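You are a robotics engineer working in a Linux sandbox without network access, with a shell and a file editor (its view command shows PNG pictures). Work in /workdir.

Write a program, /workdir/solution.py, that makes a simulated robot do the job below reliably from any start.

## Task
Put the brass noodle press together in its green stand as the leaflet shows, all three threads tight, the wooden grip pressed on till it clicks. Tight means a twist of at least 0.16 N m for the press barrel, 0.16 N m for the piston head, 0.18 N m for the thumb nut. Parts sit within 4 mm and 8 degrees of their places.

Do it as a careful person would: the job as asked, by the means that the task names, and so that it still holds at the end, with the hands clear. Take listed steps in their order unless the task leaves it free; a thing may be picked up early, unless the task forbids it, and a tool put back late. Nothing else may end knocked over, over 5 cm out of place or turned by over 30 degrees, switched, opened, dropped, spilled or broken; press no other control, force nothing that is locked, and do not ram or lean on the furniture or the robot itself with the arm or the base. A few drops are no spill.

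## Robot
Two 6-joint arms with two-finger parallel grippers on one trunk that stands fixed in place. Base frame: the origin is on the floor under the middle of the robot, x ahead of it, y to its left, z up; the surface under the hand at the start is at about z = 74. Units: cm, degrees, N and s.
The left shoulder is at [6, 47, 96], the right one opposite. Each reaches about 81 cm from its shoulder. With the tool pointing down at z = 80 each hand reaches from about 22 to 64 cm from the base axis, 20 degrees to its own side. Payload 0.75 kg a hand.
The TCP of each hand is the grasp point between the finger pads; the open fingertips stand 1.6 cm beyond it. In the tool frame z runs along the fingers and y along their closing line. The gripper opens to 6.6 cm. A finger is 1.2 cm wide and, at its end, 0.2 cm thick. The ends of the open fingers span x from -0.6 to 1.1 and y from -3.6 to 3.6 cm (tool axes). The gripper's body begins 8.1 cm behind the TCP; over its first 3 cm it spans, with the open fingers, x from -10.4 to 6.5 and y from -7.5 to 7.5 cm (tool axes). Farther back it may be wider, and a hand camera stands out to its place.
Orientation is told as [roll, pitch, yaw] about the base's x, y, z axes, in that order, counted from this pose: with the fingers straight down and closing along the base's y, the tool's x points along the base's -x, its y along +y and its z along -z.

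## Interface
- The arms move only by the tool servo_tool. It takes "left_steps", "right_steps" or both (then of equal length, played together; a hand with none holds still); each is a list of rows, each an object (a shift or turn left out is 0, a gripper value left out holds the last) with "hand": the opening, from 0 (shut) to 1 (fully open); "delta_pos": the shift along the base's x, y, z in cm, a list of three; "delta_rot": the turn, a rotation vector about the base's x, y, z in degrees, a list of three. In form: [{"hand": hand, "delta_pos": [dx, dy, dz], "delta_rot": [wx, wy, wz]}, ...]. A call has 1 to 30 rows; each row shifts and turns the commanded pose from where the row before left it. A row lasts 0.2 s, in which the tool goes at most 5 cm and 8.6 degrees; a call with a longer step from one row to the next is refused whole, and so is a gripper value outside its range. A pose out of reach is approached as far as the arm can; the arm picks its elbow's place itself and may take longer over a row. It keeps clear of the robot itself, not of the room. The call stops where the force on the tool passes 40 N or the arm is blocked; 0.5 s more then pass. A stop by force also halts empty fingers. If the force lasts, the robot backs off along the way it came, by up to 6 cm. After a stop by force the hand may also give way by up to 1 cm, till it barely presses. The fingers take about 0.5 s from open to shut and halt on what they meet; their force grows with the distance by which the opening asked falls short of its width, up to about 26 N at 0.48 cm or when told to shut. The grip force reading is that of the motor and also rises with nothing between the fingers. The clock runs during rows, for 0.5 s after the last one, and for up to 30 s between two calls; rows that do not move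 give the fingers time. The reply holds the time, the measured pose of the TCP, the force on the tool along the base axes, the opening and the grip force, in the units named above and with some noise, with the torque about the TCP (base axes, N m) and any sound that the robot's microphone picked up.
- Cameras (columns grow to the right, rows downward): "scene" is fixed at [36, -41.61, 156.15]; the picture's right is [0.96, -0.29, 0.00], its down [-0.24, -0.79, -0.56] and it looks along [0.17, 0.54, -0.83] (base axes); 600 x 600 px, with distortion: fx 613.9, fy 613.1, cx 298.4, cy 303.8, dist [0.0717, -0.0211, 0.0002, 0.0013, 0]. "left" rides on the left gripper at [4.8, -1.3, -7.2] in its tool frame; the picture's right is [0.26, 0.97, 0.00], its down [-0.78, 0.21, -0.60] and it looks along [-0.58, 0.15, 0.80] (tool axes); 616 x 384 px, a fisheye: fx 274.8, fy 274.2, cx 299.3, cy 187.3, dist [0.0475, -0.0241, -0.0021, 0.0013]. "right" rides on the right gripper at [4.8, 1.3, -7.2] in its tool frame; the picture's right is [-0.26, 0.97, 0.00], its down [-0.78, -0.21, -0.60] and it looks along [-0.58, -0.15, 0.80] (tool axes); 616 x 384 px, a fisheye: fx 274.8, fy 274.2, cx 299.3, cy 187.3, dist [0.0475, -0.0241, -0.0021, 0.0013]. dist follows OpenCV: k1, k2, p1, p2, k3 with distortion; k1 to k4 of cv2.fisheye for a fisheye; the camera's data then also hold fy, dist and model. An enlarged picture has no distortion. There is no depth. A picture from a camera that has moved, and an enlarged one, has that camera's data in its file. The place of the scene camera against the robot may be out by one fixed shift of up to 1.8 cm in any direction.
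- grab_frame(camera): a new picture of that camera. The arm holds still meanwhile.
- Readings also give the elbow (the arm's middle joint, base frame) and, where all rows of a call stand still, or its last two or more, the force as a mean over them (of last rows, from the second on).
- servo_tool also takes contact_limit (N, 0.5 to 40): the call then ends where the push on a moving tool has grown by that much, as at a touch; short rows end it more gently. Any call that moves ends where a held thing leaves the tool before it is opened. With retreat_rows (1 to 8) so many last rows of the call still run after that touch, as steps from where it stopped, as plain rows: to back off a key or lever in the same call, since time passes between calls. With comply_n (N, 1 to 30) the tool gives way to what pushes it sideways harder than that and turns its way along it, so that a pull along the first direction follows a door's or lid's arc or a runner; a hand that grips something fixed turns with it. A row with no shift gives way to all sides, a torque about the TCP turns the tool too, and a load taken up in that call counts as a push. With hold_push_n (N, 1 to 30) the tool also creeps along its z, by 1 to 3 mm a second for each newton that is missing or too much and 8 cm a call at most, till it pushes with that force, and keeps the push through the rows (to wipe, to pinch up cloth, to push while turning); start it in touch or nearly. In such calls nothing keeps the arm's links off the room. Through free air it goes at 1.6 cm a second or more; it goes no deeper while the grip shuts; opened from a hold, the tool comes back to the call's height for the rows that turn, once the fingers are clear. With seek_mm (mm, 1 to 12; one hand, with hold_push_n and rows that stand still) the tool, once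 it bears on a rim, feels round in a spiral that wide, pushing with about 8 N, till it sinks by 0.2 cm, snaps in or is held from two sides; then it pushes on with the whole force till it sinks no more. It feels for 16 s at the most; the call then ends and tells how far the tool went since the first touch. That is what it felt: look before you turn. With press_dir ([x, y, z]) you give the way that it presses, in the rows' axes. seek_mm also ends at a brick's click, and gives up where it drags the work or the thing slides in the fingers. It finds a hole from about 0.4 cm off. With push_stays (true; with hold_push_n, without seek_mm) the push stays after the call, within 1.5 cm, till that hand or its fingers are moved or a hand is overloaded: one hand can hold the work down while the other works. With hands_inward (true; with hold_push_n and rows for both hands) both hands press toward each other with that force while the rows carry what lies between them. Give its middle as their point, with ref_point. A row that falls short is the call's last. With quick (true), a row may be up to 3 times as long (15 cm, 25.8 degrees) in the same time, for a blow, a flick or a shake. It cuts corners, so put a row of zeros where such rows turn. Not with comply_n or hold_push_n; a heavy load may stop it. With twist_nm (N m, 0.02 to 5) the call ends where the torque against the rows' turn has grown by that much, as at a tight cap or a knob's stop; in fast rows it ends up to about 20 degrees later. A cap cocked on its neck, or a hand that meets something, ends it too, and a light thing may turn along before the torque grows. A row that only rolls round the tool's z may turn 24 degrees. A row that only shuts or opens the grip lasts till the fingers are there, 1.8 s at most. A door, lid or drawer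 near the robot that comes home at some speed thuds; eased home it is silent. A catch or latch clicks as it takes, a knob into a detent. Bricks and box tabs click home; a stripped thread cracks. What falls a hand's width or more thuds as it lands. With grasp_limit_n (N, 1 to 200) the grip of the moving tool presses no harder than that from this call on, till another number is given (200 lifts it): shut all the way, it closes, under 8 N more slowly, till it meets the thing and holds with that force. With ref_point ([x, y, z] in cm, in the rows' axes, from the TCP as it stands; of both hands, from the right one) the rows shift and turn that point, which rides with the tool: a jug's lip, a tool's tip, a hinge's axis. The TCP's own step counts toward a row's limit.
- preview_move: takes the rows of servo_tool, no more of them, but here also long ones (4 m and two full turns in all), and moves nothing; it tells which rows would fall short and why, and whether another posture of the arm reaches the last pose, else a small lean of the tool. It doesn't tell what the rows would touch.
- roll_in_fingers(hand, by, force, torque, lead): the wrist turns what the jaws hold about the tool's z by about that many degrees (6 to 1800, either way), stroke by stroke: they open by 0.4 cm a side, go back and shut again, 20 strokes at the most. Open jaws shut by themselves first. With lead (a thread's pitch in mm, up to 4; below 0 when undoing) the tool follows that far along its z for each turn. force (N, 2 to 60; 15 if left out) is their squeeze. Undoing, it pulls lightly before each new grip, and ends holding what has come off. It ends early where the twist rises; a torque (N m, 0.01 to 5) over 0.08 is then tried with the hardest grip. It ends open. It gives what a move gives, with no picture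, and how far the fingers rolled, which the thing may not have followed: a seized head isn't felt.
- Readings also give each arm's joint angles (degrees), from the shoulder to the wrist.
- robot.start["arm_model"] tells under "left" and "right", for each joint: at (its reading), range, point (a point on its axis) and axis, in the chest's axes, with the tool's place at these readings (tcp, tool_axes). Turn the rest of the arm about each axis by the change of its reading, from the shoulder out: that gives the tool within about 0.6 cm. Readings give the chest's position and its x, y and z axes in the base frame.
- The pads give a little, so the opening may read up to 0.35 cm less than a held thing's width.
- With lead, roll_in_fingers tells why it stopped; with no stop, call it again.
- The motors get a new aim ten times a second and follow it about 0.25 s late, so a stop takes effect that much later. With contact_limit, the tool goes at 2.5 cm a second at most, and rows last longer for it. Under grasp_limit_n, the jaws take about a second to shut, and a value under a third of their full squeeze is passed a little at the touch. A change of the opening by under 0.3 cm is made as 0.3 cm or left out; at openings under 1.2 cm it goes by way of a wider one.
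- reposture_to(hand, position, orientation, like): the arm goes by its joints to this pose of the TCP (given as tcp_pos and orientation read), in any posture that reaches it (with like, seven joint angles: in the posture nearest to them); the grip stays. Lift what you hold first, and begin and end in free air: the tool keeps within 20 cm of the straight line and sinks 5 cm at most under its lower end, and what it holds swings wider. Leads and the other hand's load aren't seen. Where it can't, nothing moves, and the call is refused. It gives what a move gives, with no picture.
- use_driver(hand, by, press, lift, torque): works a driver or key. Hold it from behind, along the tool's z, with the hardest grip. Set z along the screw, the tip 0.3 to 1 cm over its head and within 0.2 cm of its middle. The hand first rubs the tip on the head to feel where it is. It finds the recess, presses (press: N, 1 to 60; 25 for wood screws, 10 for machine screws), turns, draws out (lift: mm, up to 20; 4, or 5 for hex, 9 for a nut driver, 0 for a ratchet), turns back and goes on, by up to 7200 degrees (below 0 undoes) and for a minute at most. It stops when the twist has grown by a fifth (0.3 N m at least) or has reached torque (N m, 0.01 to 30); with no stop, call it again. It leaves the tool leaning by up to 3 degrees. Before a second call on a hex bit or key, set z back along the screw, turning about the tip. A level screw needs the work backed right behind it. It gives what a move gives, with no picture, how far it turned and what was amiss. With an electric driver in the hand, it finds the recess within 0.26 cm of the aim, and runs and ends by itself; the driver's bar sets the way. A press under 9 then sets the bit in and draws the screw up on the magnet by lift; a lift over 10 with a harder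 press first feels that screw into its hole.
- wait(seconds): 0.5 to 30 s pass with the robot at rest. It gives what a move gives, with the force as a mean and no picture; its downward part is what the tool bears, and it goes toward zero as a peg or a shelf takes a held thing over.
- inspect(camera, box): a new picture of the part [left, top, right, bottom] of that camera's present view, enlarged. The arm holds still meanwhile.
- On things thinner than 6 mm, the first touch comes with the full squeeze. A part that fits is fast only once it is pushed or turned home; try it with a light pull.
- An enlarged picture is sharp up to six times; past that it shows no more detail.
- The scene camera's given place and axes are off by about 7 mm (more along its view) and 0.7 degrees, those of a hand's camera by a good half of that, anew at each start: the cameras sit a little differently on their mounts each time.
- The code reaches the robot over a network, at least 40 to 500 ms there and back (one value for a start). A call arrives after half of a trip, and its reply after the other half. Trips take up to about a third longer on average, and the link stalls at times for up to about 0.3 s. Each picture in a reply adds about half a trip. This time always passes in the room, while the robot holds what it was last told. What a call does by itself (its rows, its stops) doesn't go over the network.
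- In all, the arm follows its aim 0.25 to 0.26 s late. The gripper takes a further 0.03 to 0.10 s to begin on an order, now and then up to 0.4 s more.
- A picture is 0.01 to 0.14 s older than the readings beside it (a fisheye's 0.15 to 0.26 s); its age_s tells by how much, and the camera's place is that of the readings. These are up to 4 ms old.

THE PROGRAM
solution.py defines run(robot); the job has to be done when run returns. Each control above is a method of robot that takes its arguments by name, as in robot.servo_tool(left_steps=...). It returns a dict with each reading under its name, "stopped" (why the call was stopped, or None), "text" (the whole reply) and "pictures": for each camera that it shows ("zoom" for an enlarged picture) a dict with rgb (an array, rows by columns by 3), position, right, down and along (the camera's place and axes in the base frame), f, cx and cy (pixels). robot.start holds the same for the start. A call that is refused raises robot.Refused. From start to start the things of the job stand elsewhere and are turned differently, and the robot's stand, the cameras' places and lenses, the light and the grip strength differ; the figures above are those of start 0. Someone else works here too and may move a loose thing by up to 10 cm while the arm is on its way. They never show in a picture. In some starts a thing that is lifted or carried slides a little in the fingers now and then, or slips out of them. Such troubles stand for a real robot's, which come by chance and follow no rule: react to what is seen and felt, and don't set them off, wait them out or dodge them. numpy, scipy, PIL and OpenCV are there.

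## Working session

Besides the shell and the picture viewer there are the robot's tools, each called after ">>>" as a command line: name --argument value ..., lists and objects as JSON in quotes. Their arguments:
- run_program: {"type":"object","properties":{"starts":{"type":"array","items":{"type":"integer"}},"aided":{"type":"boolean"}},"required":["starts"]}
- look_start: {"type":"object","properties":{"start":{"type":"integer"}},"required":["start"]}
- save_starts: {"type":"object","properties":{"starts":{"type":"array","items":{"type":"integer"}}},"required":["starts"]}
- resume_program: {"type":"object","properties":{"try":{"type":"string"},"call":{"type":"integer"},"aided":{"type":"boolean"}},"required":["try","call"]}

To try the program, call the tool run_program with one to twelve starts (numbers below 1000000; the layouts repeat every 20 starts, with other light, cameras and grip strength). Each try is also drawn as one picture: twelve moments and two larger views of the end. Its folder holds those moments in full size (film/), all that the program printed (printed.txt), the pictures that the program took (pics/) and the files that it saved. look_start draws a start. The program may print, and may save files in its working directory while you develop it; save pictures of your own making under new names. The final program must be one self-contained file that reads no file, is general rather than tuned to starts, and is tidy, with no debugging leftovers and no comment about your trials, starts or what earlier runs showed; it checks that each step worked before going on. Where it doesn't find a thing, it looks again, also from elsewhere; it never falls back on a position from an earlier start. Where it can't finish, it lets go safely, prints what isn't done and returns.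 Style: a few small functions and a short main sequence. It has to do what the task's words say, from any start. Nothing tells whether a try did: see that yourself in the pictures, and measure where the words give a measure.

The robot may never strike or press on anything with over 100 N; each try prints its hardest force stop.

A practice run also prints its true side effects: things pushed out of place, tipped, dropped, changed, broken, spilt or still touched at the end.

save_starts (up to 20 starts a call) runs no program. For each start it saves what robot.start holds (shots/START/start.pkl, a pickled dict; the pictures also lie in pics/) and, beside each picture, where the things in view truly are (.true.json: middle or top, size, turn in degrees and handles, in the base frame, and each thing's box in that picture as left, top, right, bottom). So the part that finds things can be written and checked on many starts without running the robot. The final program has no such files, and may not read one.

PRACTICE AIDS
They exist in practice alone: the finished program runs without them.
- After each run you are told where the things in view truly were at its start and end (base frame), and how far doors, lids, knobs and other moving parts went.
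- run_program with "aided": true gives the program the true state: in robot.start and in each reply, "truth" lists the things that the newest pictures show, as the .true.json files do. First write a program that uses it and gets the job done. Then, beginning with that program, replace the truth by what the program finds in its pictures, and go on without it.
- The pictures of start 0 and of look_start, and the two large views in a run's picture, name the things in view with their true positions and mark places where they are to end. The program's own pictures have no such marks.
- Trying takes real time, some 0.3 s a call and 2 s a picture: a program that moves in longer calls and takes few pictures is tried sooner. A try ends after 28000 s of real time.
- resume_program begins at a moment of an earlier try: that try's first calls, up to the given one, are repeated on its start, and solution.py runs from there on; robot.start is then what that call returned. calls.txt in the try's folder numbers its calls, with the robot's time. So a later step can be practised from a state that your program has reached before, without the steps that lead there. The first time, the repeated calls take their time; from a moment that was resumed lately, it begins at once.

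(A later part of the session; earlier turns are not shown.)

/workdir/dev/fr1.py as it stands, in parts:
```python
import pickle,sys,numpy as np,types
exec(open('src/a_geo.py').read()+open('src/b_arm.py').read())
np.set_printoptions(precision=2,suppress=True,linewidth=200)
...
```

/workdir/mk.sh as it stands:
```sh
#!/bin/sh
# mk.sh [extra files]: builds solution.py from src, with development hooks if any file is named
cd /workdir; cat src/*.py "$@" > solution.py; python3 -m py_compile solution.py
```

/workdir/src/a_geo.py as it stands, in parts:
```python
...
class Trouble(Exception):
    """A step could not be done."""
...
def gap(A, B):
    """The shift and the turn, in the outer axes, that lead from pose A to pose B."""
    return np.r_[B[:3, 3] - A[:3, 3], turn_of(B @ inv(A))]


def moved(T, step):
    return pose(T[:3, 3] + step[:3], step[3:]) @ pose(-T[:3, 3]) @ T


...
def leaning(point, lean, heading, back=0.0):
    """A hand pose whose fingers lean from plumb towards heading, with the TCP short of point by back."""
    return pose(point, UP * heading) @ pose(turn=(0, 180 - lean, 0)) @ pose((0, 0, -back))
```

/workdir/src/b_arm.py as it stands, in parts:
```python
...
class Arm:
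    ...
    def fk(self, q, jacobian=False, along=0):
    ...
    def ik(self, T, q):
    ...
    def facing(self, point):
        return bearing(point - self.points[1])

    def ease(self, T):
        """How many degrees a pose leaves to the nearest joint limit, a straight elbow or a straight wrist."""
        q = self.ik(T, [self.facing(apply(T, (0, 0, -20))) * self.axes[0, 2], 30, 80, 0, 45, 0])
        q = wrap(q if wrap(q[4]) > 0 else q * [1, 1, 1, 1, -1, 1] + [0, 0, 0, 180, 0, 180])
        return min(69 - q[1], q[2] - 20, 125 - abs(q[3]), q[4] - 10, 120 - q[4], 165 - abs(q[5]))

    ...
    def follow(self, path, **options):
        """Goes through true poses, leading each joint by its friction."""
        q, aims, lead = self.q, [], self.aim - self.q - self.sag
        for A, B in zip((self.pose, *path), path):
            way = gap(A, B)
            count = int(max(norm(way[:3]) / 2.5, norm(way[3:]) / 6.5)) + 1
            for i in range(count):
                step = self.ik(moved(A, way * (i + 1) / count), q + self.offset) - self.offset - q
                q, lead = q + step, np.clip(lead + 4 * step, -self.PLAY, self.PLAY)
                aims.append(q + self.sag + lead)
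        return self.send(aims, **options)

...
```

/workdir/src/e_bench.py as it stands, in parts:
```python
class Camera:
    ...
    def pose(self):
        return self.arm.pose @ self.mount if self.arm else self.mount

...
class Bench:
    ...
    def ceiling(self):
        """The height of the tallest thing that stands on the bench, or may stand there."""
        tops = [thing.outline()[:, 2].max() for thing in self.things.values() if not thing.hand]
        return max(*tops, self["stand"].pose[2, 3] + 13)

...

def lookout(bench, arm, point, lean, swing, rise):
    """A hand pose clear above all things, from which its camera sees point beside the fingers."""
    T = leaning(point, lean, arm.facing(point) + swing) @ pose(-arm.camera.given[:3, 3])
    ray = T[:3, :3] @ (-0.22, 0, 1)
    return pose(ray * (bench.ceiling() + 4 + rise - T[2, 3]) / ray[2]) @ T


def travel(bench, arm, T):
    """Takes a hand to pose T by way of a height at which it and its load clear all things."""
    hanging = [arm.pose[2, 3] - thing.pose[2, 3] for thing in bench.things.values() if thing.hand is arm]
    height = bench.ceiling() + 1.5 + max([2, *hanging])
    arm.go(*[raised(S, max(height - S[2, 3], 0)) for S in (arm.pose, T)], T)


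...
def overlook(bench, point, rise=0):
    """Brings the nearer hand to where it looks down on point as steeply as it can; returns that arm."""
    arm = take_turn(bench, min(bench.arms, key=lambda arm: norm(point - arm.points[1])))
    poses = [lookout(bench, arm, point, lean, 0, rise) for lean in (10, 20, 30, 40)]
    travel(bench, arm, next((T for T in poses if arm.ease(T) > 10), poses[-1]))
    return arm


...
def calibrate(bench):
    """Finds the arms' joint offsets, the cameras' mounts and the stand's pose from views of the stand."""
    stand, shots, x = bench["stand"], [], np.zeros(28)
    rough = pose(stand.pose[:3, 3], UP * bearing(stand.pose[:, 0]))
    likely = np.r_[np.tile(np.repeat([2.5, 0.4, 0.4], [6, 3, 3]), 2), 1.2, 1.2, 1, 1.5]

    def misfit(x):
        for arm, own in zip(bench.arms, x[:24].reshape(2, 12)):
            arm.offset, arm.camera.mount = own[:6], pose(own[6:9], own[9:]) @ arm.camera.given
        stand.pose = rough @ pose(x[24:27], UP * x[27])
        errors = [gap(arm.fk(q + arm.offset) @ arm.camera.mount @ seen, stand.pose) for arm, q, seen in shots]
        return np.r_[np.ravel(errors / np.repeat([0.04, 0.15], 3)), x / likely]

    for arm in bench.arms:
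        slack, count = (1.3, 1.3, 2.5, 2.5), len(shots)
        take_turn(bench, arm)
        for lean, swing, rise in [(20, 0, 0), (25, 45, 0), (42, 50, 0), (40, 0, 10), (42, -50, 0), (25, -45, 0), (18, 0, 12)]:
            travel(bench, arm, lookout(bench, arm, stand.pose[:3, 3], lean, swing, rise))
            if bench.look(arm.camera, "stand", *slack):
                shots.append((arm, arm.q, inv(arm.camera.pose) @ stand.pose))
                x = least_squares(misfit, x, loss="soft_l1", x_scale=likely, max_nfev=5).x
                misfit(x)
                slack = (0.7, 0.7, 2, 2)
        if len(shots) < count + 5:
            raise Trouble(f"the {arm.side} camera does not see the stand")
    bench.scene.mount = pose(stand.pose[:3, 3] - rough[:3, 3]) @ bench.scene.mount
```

View /tmp/m.png

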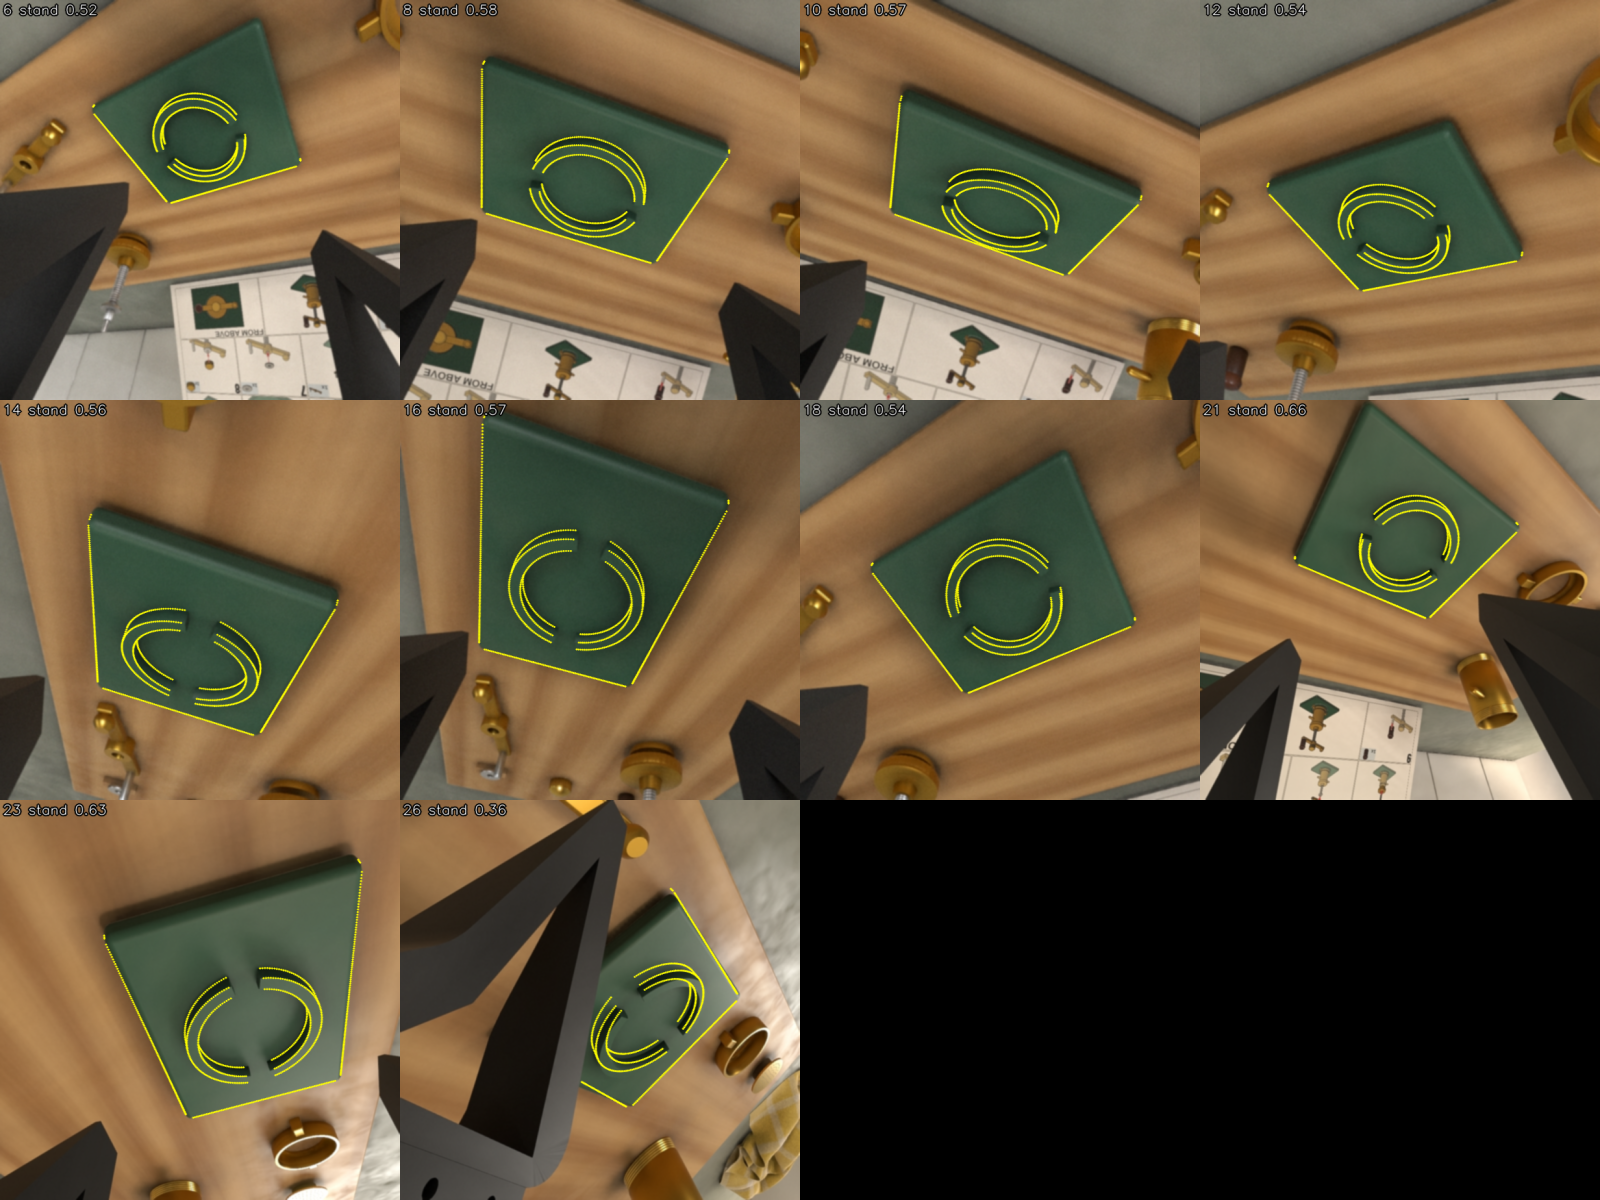

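```bash
cd /workdir && python3 - <<'E'
s=open('src/e_bench.py').read()
s=s.replace('''least_squares(misfit, x, loss="soft_l1", x_scale=likely, max_nfev=5).x''','''least_squares(misfit, x, x_scale=likely, ftol=1e-2, method="lm").x''')
old=s[s.index("def lookout("):s.index("def travel(")]
s=s.replace(old,'''def lookout(bench, arm, point, lean=10, swing=0, rise=0):
    """An easy hand pose, clear above all things and leaning at least so far, from which the camera sees point."""
    for lean in range(lean, 50, 4):
        T = leaning(point, lean, arm.facing(point) + swing) @ pose(-arm.camera.given[:3, 3])
        ray = T[:3, :3] @ (-0.22, 0, 1)
        T = pose(ray * (bench.ceiling() + 4 + rise - T[2, 3]) / ray[2]) @ T
        if arm.ease(T) > 18:
            break
    return T


''')
s=s.replace('''    poses = [lookout(bench, arm, point, lean, 0, rise) for lean in (10, 20, 30, 40)]
    travel(bench, arm, next((T for T in poses if arm.ease(T) > 10), poses[-1]))
''','''    travel(bench, arm, lookout(bench, arm, point, rise=rise))
''')
s=s.replace("[(20, 0, 0), (25, 45, 0), (42, 50, 0), (40, 0, 10), (42, -50, 0), (25, -45, 0), (18, 0, 12)]","[(18, 0, 12), (18, 0, 0), (22, 45, 0), (42, 50, 0), (40, 0, 10), (42, -50, 0), (22, -45, 0)]")
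s=s.replace("slack = (0.7, 0.7, 2, 2)","slack = (0.8, 0.8, 2, 2)").replace("(1.3, 1.3, 2.5, 2.5)","(1.5, 1.5, 3, 3)")
open('src/e_bench.py','w').write(s)
s=open('src/b_arm.py').read()
s=s.replace('''                step = self.ik(moved(A, way * (i + 1) / count), q + self.offset) - self.offset - q
                q, lead = q + step, np.clip(lead + 4 * step, -self.PLAY, self.PLAY)
''','''                T = moved(A, way * (i + 1) / count)
                step = self.ik(T, q + self.offset) - self.offset - q
                q, lead = q + step, np.clip(lead + 4 * step, -self.PLAY, self.PLAY)
                if norm(gap(self.fk(q + self.offset), T)) > 0.1:
                    raise Trouble(f"the {self.side} arm cannot reach {T[:3, 3].round()}")
''')
open('src/b_arm.py','w').write(s)
E
./mk.sh dev/wrap.py
```

```text
(no output)
```

>>> run_program --starts '[11]' --aided true

```text
start 11: the program ran to its end; ended at 574 s after 353 calls; force stops 0; side effects: none; picture: runs/031_start11/film.png
truly, at the start (base frame, cm): lugged ring middle [48.1, 20.0, 75.6], turned -80.0 degrees; noodle disc middle [48.1, 31.0, 76.0], turned -90.0 degrees; press crank middle [47.1, -13.2, 76.7], turned -78.0 degrees; steel washer middle [47.1, -24.0, 75.8], turned -90.0 degrees; press barrel middle [61.1, 24.0, 79.1], turned -105.0 degrees; piston head middle [62.1, -13.0, 81.3], turned -90.0 degrees; thumb nut middle [55.1, -24.0, 75.8], turned -90.0 degrees; crank grip middle [63.1, -24.0, 77.1], turned -90.0 degrees; press stand middle [51.1, 4.0, 75.9], turned -90.0 degrees; press board middle [57.1, 4.0, 74.9], turned -90.0 degrees
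truly, at the end (base frame, cm): lugged ring middle [51.0, 4.2, 77.4], turned -89.0 degrees; noodle disc middle [50.9, 4.2, 77.1], turned -53.0 degrees; press crank middle [47.1, -13.2, 76.7], turned -78.0 degrees; steel washer middle [47.1, -24.0, 75.8], turned -90.0 degrees; press barrel middle [51.5, 3.8, 82.0], turned -126.0 degrees; piston head middle [62.1, -13.0, 81.3], turned -90.0 degrees; thumb nut middle [55.1, -24.0, 75.8], turned -90.0 degrees; crank grip middle [63.1, -24.0, 77.1], turned -90.0 degrees; yellow napkin middle [52.6, 56.5, 75.6], its own corners [[56.6, 60.0, 74.1], [61.0, 49.7, 75.0], [53.2, 43.6, 74.1], [39.3, 67.3, 74.1]], 34% lying open
the barrel is not in its place; trying again
the barrel does not go into its place; trying again
the barrel is not to be seen; trying again
the barrel is not to be seen; trying again
the barrel could not be put in its place. Not done: barrel, head, crank, washer, nut, grip
calls 354 real 681
```

```bash
cd /workdir; ls; wc -l src/*.py dev/*.py; cat runs/031_start11/notes.txt | head -300
```

```text
__pycache__
dev
mk.sh
pics
runs
shots
solution.py
src
start0
tools
    68 src/a_geo.py
   138 src/b_arm.py
   140 src/c_shapes.py
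   112 src/d_see.py
   213 src/e_bench.py
   291 src/f_job.py
    27 dev/an1.py
    13 dev/an2.py
    16 dev/an3.py
   122 dev/b_arm_old.py
    58 dev/base0.py
    29 dev/e1.py
    33 dev/e2.py
    21 dev/e3.py
    18 dev/e4.py
    17 dev/e5.py
    33 dev/err1.py
    33 dev/err2.py
    15 dev/fing.py
    27 dev/fr1.py
    40 dev/fr2.py
    31 dev/fr3.py
     9 dev/geo1.py
    26 dev/geo2.py
    33 dev/geo3.py
    23 dev/kin0.py
    19 dev/lib.py
    14 dev/reach.py
    24 dev/show.py
    26 dev/t1.py
    11 dev/t2.py
    21 dev/t3.py
    15 dev/t4.py
    24 dev/t5.py
   146 dev/vis0.py
    97 dev/wrap.py
    23 dev/x0.py
    20 dev/x1.py
    25 dev/x2.py
    27 dev/x3.py
    21 dev/x4.py
    11 dev/x5.py
    17 dev/x6.py
     7 dev/y1.py
  2134 total
calibrate [''] call 4 t=None
  look 6 left stand  True m=0.55 moved [-2.12 -0.09 -2.82  2.19  3.12 -2.62] sd [0.03 0.03 0.06] ERR [-1.65  1.89 -1.64 -3.04  3.59  0.  ]
  look 8 left stand  True m=0.52 moved [ 0.68 -0.2   0.34  0.21  0.27  0.12] sd [0.02 0.02 0.03] ERR [ 1.65  1.53  1.56 -0.83  0.34  0.  ]
  look 10 left stand  True m=0.58 moved [-0.03 -0.15  0.11  0.01 -0.18 -0.08] sd [0.   0.01 0.02] ERR [ 1.52  0.53 -0.2   0.    0.18  0.  ]
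  look 12 left stand  True m=0.56 moved [ 0.01 -0.02 -0.03  0.08 -0.04 -0.11] sd [0.01 0.03 0.02] ERR [ 1.72  0.42 -0.29  0.06  0.09  0.  ]
  look 14 left stand  True m=0.53 moved [-0.04  0.09 -0.07  0.05  0.14 -0.01] sd [0.05 0.05 0.05] ERR [ 1.71  0.48 -0.26  0.2   0.15  0.  ]
  look 16 left stand  True m=0.57 moved [ 0.11 -0.13  0.08  0.04 -0.23 -0.02] sd [0.02 0.   0.01] ERR [ 1.94  0.25 -0.22  0.06  0.23  0.  ]
  look 18 left stand  True m=0.56 moved [ 0.02  0.03 -0.03  0.22 -0.03  0.11] sd [0.01 0.   0.02] ERR [ 1.89  0.36 -0.34  0.23  0.23  0.  ]
  look 21 right stand  True m=0.68 moved [-0.98 -0.55  0.12 -1.6  -1.64 -0.62] sd [0.03 0.02 0.06] ERR [ 0.84 -0.2  -0.09 -0.49  2.29  0.  ]
  look 23 right stand  True m=0.66 moved [ 0.08 -0.13 -0.05 -0.08  0.04 -0.03] sd [0.02 0.02 0.03] ERR [ 1.38 -0.4  -0.31 -0.62  0.09  0.  ]
  look 25 right stand  True m=0.63 moved [-0.27 -0.14  0.02 -0.76  0.22  0.34] sd [0.02 0.   0.01] ERR [ 0.85 -0.6  -0.24 -0.54  0.79  0.  ]
  look 27 right stand  True m=0.64 moved [ 0.13 -0.03  0.01 -0.14  0.27 -0.25] sd [0.02 0.01 0.02] ERR [ 1.14 -0.62 -0.25 -1.25  0.3   0.  ]
  look 29 right stand  True m=0.63 moved [-0.04 -0.04  0.16 -0.18 -0.03 -0.08] sd [0.05 0.05 0.05] ERR [ 0.99 -0.6  -0.08 -0.96  0.18  0.  ]
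  look 31 right stand  True m=0.61 moved [-0.06 -0.01 -0.02  0.03 -0.06 -0.14] sd [0.01 0.03 0.02] ERR [ 0.86 -0.68 -0.28 -1.2   0.07  0.  ]
  look 33 right stand  True m=0.63 moved [-0.12  0.1  -0.03  0.2   0.13  0.06] sd [0.01 0.02 0.02] ERR [ 0.8  -0.58 -0.33 -1.02  0.24  0.  ]
   left off [ 1.2   0.58 -0.91 -1.19 -3.39  3.26] mount [-0.07 -0.2  -0.01 -0.18 -0.12 -0.08]
   right off [-1.94 -0.29  0.39  2.59 -0.18 -1.05] mount [ 0.44 -0.27  0.28  0.05 -0.15 -0.03]
   stand [ 0.94 -0.66 -0.29  0.    0.   -1.01]
survey ['', ''] call 33 t=None
   found ring (array([47.99, 19.67, 74.48]), -79)
   found disc (array([47.79, 30.97, 75.9 ]), 1)
   found barrel (array([61.  , 23.9 , 74.76]), 1)
   found head (array([ 62.31, -12.94,  74.88]), 1)
   found crank (array([ 47.29, -13.31,  74.81]), -77)
   found washer (array([ 47.55, -25.07,  74.9 ]), 1)
   found nut (array([ 55.43, -23.98,  74.87]), 1)
   found grip (array([ 63.69, -24.72,  74.32]), 1)
fit ['', 'ring'] call 42 t=None
pick ['', 'ring'] call 42 t=None
  look 44 left ring  False m=0.30 moved [ 0.13  0.3   0.43  0.12  0.21 -0.59] sd [0.01 0.01 0.02] ERR [ 0.02 -0.02  0.02  0.1   0.16  0.  ]
survey ['', '', False] call 44 t=None
   found ring (array([48.  , 19.65, 74.46]), -79)
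  look 55 left ring  True m=0.31 moved [ 0.1   0.33  0.48  0.16  0.14 -0.54] sd [0.01 0.01 0.02] ERR [-0.01 -0.02  0.04  0.02  0.16  0.  ]
plan ['', 'ring'] call 55 t=None
   plan left heading -63 turn 0
    grip left calls 56-56 6.6 -> 6.6
  look 58 left ring  True m=0.40 moved [-0.04  0.03 -0.17  0.15  0.06  0.17] sd [0.01 0.   0.01] ERR [-0.04  0.   -0.13  0.19  0.32  0.  ]
    settle left calls 59-61 miss [ 0.   -0.07 -0.15] rot [-0.14  0.01  0.45]
  look 62 left ring  True m=0.41 moved [-0.01  0.    0.18  0.01  0.05 -0.13] sd [0.01 0.   0.01] ERR [-0.05  0.01  0.04  0.06  0.36  0.  ]
    settle left calls 63-65 miss [ 0.04  0.09 -0.16] rot [-0.04  0.06  0.55]
    lower left calls 66-70 miss [ 0.2  -0.1   0.15] F [-6.1  1.4  4.5]
    grip left calls 71-71 0 -> 5.69
place ['', 'ring', 0] call 71 t=122.8
set_down ['', 'ring', 0] call 72 t=127.0
  look 73 left ring held True m=0.54 moved [-0.02 -0.2  -0.   -0.36  0.08  1.97] sd [0.01 0.01 0.01] ERR [-0.   -0.05  0.04 -0.25  0.62  1.  ]
  look 74 left stand  True m=0.47 moved [-0.08  0.01 -0.02  0.22  0.22  0.09] sd [0.01 0.01 0.01] ERR [ 0. -0.  0.  0.  0.  0.]
    settle left calls 75-77 miss [ 0.04 -0.07 -0.07] rot [ 0.08 -0.28 -0.01]
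  look 78 left ring held True m=0.54 moved [ 0.04  0.16 -0.14  0.01  0.03  0.  ] sd [0.01 0.   0.01] ERR [-0.01  0.04  0.04  0.01  0.31  0.  ]
  look 79 left stand  True m=0.53 moved [ 0.02  0.01 -0.03  0.26  0.13 -0.05] sd [0.01 0.01 0.01] ERR [0. 0. 0. 0. 0. 0.]
    settle left calls 80-83 miss [-0.02  0.05 -0.24] rot [ 0.23 -0.12 -0.03]
    lower left calls 84-96 miss [-0.13  0.14 -0.24] F [ 4.3 -3.9 11.6]
  look 97 left ring held True m=0.58 moved [ 0.05  0.11 -0.07  0.09  0.04  0.2 ] sd [0.01 0.01 0.01] ERR [0.05 0.   0.06 0.15 2.37 2.  ]
   seated True
    grip left calls 98-98 6.6 -> 6.55
  look 100 left ring  True m=0.60 moved [-0.5  -0.01  0.15  2.25  1.69 -1.29] sd [0.01 0.   0.01] ERR [-0.06  0.02  0.15 -0.34  0.28  0.  ]
fit ['', 'disc'] call 100 t=None
pick ['', 'disc'] call 100 t=None
  look 102 left disc  True m=0.55 moved [ 0.29  0.01  0.05  0.03 -0.01  0.  ] sd [0.02 0.01 0.04] ERR [ 0.04 -0.02 -0.14  0.    0.66  0.  ]
plan ['', 'disc'] call 102 t=None
   plan left heading -86 turn 125
    grip left calls 103-103 6.6 -> 6.6
  look 105 left disc  True m=0.48 moved [ 0.09  0.01 -0.19  0.06 -0.03 -0.  ] sd [0.01 0.01 0.02] ERR [ 0.13 -0.   -0.34  0.    0.63  0.  ]
    settle left calls 106-108 miss [ 0.08 -0.08  0.01] rot [ 0.16 -0.33  0.04]
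  look 109 left disc  True m=0.44 moved [-0.05 -0.01  0.17 -0.01  0.07  0.  ] sd [0.01 0.01 0.02] ERR [ 0.08 -0.02 -0.17  0.    0.59  0.  ]
    settle left calls 110-112 miss [-0.1  -0.05  0.03] rot [ 0.18 -0.32 -0.17]
    lower left calls 113-116 miss [ 0.17 -0.1  -0.04] F [-4.2  0.4  3.4]
    grip left calls 117-117 0 -> 4.61
place ['', 'disc', 125] call 117 t=196.2
set_down ['', 'disc', 125] call 118 t=201.2
  look 119 left disc held True m=0.60 moved [ 0.04 -0.07  0.05 -0.18  0.18  0.01] sd [0.01 0.02 0.02] ERR [ 0.06 -0.02  0.04  0.    2.3   2.  ]
  look 120 left ring  True m=0.57 moved [ 0.05  0.03 -0.11  0.14  0.21  0.14] sd [0.01 0.01 0.01] ERR [-0.01  0.05  0.04 -0.2   0.05  0.  ]
    settle left calls 121-123 miss [ 0.04  0.06 -0.05] rot [-0.08  0.12  0.16]
  look 124 left disc held True m=0.70 moved [ 0.05  0.08 -0.08 -0.02  0.12 -0.02] sd [0.01 0.02 0.01] ERR [-0.02  0.    0.01  0.    0.55  0.  ]
  look 125 left ring  True m=0.59 moved [ 0.01 -0.   -0.02  0.15  0.15 -0.  ] sd [0.01 0.01 0.01] ERR [ 0.    0.05  0.02 -0.21  0.2   0.  ]
    settle left calls 126-125 miss [ 0.   -0.03  0.02] rot [-0.06 -0.    0.17]
    lower left calls 126-136 miss [-0.16  0.12 -0.27] F [ 10.3 -10.6   8. ]
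  look 137 left disc held True m=0.72 moved [ 0.02  0.09 -0.08  0.05  0.08  0.05] sd [0.01 0.02 0.02] ERR [0.06 0.04 0.01 0.   3.2  3.  ]
   seated True
    grip left calls 138-138 6.3 -> 6.29
  look 140 left disc  True m=0.59 moved [-0.43 -0.25  0.1   1.43  0.77  0.01] sd [0.02 0.04 0.03] ERR [-0.   -0.06  0.12  0.    1.42  0.  ]
fit ['', 'barrel'] call 140 t=None
pick ['', 'barrel'] call 140 t=None
  look 142 left barrel  True m=0.46 moved [0.1  0.07 0.22 0.12 0.69 0.  ] sd [0.01 0.01 0.02] ERR [ 0.07 -0.03  0.03  0.    0.27  0.  ]
plan ['', 'barrel'] call 142 t=None
   plan left heading -23 turn 70
    grip left calls 143-143 6.6 -> 6.6
  look 145 left barrel  True m=0.40 moved [-0.01  0.04 -0.03 -0.04  0.32  0.  ] sd [0.01 0.01 0.01] ERR [0.08 0.01 0.   0.   0.55 0.  ]
    settle left calls 146-147 miss [ 0.03  0.   -0.01] rot [0.03 0.32 0.02]
  look 148 left barrel  True m=0.43 moved [-0.06  0.05  0.02  0.01 -0.05 -0.  ] sd [0.01 0.01 0.01] ERR [0.01 0.06 0.02 0.   0.5  0.  ]
    settle left calls 149-148 miss [-0.02  0.01  0.1 ] rot [0.05 0.26 0.03]
    lower left calls 149-152 miss [ 0.01 -0.   -0.07] F [ 1.  -1.2  3.1]
    grip left calls 153-153 0 -> 4.92
place ['', 'barrel', 70] call 153 t=243.5
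set_down ['', 'barrel', 70] call 154 t=248.0
  look 155 left barrel held True m=0.49 moved [ 0.15 -0.07  0.08 -0.82 -0.92  0.02] sd [0.01 0.01 0.01] ERR [0.01 0.07 0.19 0.   0.71 1.  ]
  look 156 left ring  True m=0.56 moved [-0.22  0.01  0.05 -0.13 -0.06  0.64] sd [0.01 0.01 0.03] ERR [-0.02  0.06  0.06  0.44  0.06  0.  ]
    settle left calls 157-160 miss [ 0.09 -0.05  0.08] rot [ 0.25  0.1  -0.07]
  look 161 left barrel held True m=0.50 moved [-0.01  0.08 -0.05  0.05  0.01 -0.01] sd [0.01 0.01 0.01] ERR [-0.06  0.04  0.17  0.    0.8   1.  ]
  look 162 left ring  True m=0.67 moved [-0.01 -0.03  0.02 -0.12 -0.1  -0.01] sd [0.01 0.01 0.02] ERR [-0.02  0.03  0.08  0.43  0.1   0.  ]
    settle left calls 163-169 miss [0.11 0.01 0.11] rot [0.19 0.04 0.02]
    lower left calls 170-181 miss [-0.17  0.01 -0.29] F [ 12.1 -10.6   6. ]
  look 182 left barrel held True m=0.50 moved [-0.09  0.17 -0.06 -0.1  -0.32  0.06] sd [0.01 0.01 0.01] ERR [-0.05  0.16  0.1   0.    3.57  2.  ]
   seated True
    grip left calls 183-183 6.46 -> 6.41
  look 185 left barrel  False m=0.28 moved [ 0.1  -0.34  0.41  0.74  0.11  0.01] sd [0.01 0.01 0.01] ERR [-0.75  0.34  0.48  0.    1.36  0.  ]
place TROUBLE the barrel is not in its place call 185
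let_go [''] call 185 t=None
    grip left calls 187-187 6.6 -> 6.41
    grip right calls 188-188 6.6 -> 6.6
pick ['', 'barrel'] call 188 t=300.8
  look 190 left barrel  True m=0.55 moved [ 0.91 -0.75  0.06  1.24  1.41  0.  ] sd [0.01 0.01 0.01] ERR [ 0.16 -0.1   0.14  0.    0.04  0.  ]
plan ['', 'barrel'] call 190 t=None
   plan left heading -43 turn 70
    grip left calls 191-191 6.6 -> 6.41
  look 193 left barrel  True m=0.44 moved [-0.17  0.18 -0.08  0.13  0.25  0.  ] sd [0.01 0.01 0.01] ERR [0.01 0.07 0.07 0.   0.3  0.  ]
    settle left calls 194-195 miss [0.01 0.06 0.13] rot [-0.37 -0.39  0.98]
  look 196 left barrel  True m=0.44 moved [-0.01 -0.    0.03  0.14  0.15  0.  ] sd [0.01 0.01 0.01] ERR [0.01 0.06 0.09 0.   0.5  0.  ]
    settle left calls 197-196 miss [-0.   -0.02  0.23] rot [-0.36 -0.46  0.97]
    lower left calls 197-200 miss [ 0.03 -0.04 -0.02] F [ 2.1 -2.7  3.8]
    grip left calls 201-201 0 -> 4.92
place ['', 'barrel', 70] call 201 t=322.1
set_down ['', 'barrel', 70] call 202 t=324.8
  look 203 left barrel held True m=0.35 moved [ 0.34 -0.35 -0.06 -2.95 -2.69 -0.01] sd [0.01 0.01 0.01] ERR [-0.19  0.14  0.01  0.    2.92  5.  ]
  look 204 left ring  True m=0.30 moved [ 0.18 -0.3   0.04  0.03  0.05  1.66] sd [0.01 0.01 0.04] ERR [ 0.16 -0.17 -1.68  0.09  0.07  5.  ]
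    settle left calls 205-207 miss [ 0.07  0.02 -0.08] rot [-0.44 -0.39  0.36]
  look 208 left barrel held True m=0.35 moved [ 0.01  0.07 -0.08  0.06  0.16 -0.02] sd [0.01 0.01 0.01] ERR [-0.09  0.09  0.14  0.    0.2   2.  ]
  look 209 left ring  False m=0.20 moved [-0.07  0.01  0.   -0.17  0.24 -0.07] sd [0.01 0.01 0.04] ERR [-0.31  0.14 -1.08  0.01  0.34  2.  ]
    settle left calls 210-216 miss [-0.11  0.02 -0.  ] rot [-0.42 -0.44  0.26]
    lower left calls 217-222 miss [-0.42  0.28 -0.74] F [10.1 -8.4 10.1]
  look 223 left barrel held True m=0.48 moved [-0.12  0.23 -0.01  0.87  0.56 -0.03] sd [0.01 0.01 0.01] ERR [0.01 0.08 0.05 0.   2.34 1.  ]
   seated False
set_down ['', 'barrel', 70] call 224 t=359.7
  look 225 left barrel held True m=0.49 moved [ 0.09  0.02 -0.03 -0.72 -1.04 -0.02] sd [0.01 0.01 0.01] ERR [-0.09  0.06  0.09  0.    2.35  1.  ]
  look 226 left ring  False m=0.28 moved [ 0.18 -0.14  0.06 -0.15  0.2   0.21] sd [0.01 0.01 0.04] ERR [ 0.14 -0.2  -1.91  1.3   0.3   1.  ]
    settle left calls 227-231 miss [-0.03 -0.01  0.06] rot [ 1.03  0.78 -0.56]
  look 232 left barrel held True m=0.47 moved [-0.02  0.08 -0.08 -0.04  0.12 -0.  ] sd [0.01 0.01 0.01] ERR [-0.11  0.04  0.21  0.    1.84  1.  ]
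  look 233 left ring  True m=0.38 moved [ 0.54 -0.01  0.04  0.25  0.06  1.91] sd [0.01 0.01 0.04] ERR [ 0.5  -0.07 -0.83  1.99  0.19  1.  ]
    settle left calls 234-240 miss [-0.03 -0.    0.01] rot [ 0.96  0.66 -0.59]
    lower left calls 241-245 miss [-0.49  0.36 -0.82] F [ 11.5 -11.7   9. ]
  look 246 left barrel held True m=0.45 moved [-0.2   0.3  -0.02  1.3   0.8   0.02] sd [0.01 0.01 0.01] ERR [-0.11  0.15  0.16  0.    3.47  1.  ]
   seated False
set_down ['', 'barrel', 70] call 247 t=398.7
  look 248 left barrel held True m=0.45 moved [0.12 0.03 0.07 0.3  0.61 0.07] sd [0.01 0.01 0.01] ERR [-0.11  0.07  0.13  0.    2.48  1.  ]
  look 249 left ring  False m=0.21 moved [ 0.36 -0.23  0.02 -0.2   0.11 -0.72] sd [0.01 0.01 0.03] ERR [ 0.17 -0.29 -3.31  1.27  0.19  1.  ]
    settle left calls 250-257 miss [-0.06  0.03 -0.17] rot [0.86 0.4  0.06]
  look 258 left barrel held True m=0.48 moved [-0.03  0.09 -0.08  0.16  0.51 -0.  ] sd [0.01 0.01 0.01] ERR [-0.09 -0.01  0.29  0.    1.2   1.  ]
  look 259 left ring  True m=0.33 moved [ 0.51 -0.02  0.14  0.15  0.11 -0.79] sd [0.01 0.01 0.04] ERR [ 0.51 -0.08 -0.99  1.2   0.38  1.  ]
    settle left calls 260-262 miss [ 0.03 -0.02 -0.08] rot [ 0.67 -0.13  0.04]
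    lower left calls 263-268 miss [-0.47  0.37 -0.67] F [ 8.5 -9.6  9.6]
  look 269 left barrel held True m=0.45 moved [-0.14  0.29 -0.06  1.36  0.72  0.01] sd [0.01 0.01 0.01] ERR [-0.    0.06  0.12  0.    2.39  1.  ]
   seated False
place TROUBLE the barrel does not go into its place call 270
let_go [''] call 270 t=436.2
    grip left calls 271-271 0 -> 4.87
    settle left calls 273-275 miss [-0.11 -0.   -0.05] rot [0.1  0.04 0.22]
    lower left calls 276-281 miss [-0.48  0.26 -0.73] F [12.6 -9.8 10.4]
    grip left calls 282-282 6.37 -> 6.38
    grip left calls 284-284 6.6 -> 6.38
    grip right calls 285-285 6.6 -> 6.6
pick ['', 'barrel'] call 285 t=461.4
  look 287 left barrel  False m=0.26 moved [ 0.55 -0.39 -0.45  0.53  0.12  0.02] sd [0.02 0.01 0.02] ERR [ 0.44 -0.22 -0.02  0.    3.03  8.  ]
survey ['', '', False] call 287 t=None
   found barrel None
survey ['', '', True] call 296 t=None
   found barrel (array([76.95, 24.28, 75.1 ]), 1)
  look 315 left barrel  False m=0.14 moved [ 0.52  0.02 -0.61  0.21  0.01  0.  ] sd [0.03 0.02 0.03] ERR [25.95 20.52 -2.92  0.    0.43  8.  ]
pick TROUBLE the barrel is not to be seen call 315
let_go [''] call 315 t=None
    grip left calls 316-316 6.6 -> 6.38
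    grip left calls 318-318 6.6 -> 6.38
    grip right calls 319-319 6.6 -> 6.6
pick ['', 'barrel'] call 319 t=515.9
  look 321 left barrel  False m=0.14 moved [ 0.81 -0.14 -0.79 -0.09  0.02  0.  ] sd [0.03 0.02 0.03] ERR [26.24 20.38 -3.09  0.    0.65  8.  ]
survey ['', '', False] call 321 t=None
   found barrel None
survey ['', '', True] call 330 t=None
   found barrel (array([72.97,  3.56, 75.23]), 1)
  look 349 left barrel  False m=0.11 moved [-0.52 -2.13  1.29 -0.2   0.17  0.  ] sd [0.05 0.04 0.03] ERR [20.96 -2.32 -0.87  0.    0.67  8.  ]
pick TROUBLE the barrel is not to be seen call 349
let_go [''] call 349 t=None
    grip left calls 350-350 6.6 -> 6.38
    grip left calls 352-352 6.6 -> 6.38
    grip right calls 353-353 6.6 -> 6.6
fit TROUBLE the barrel could not be put in its place call 353
```

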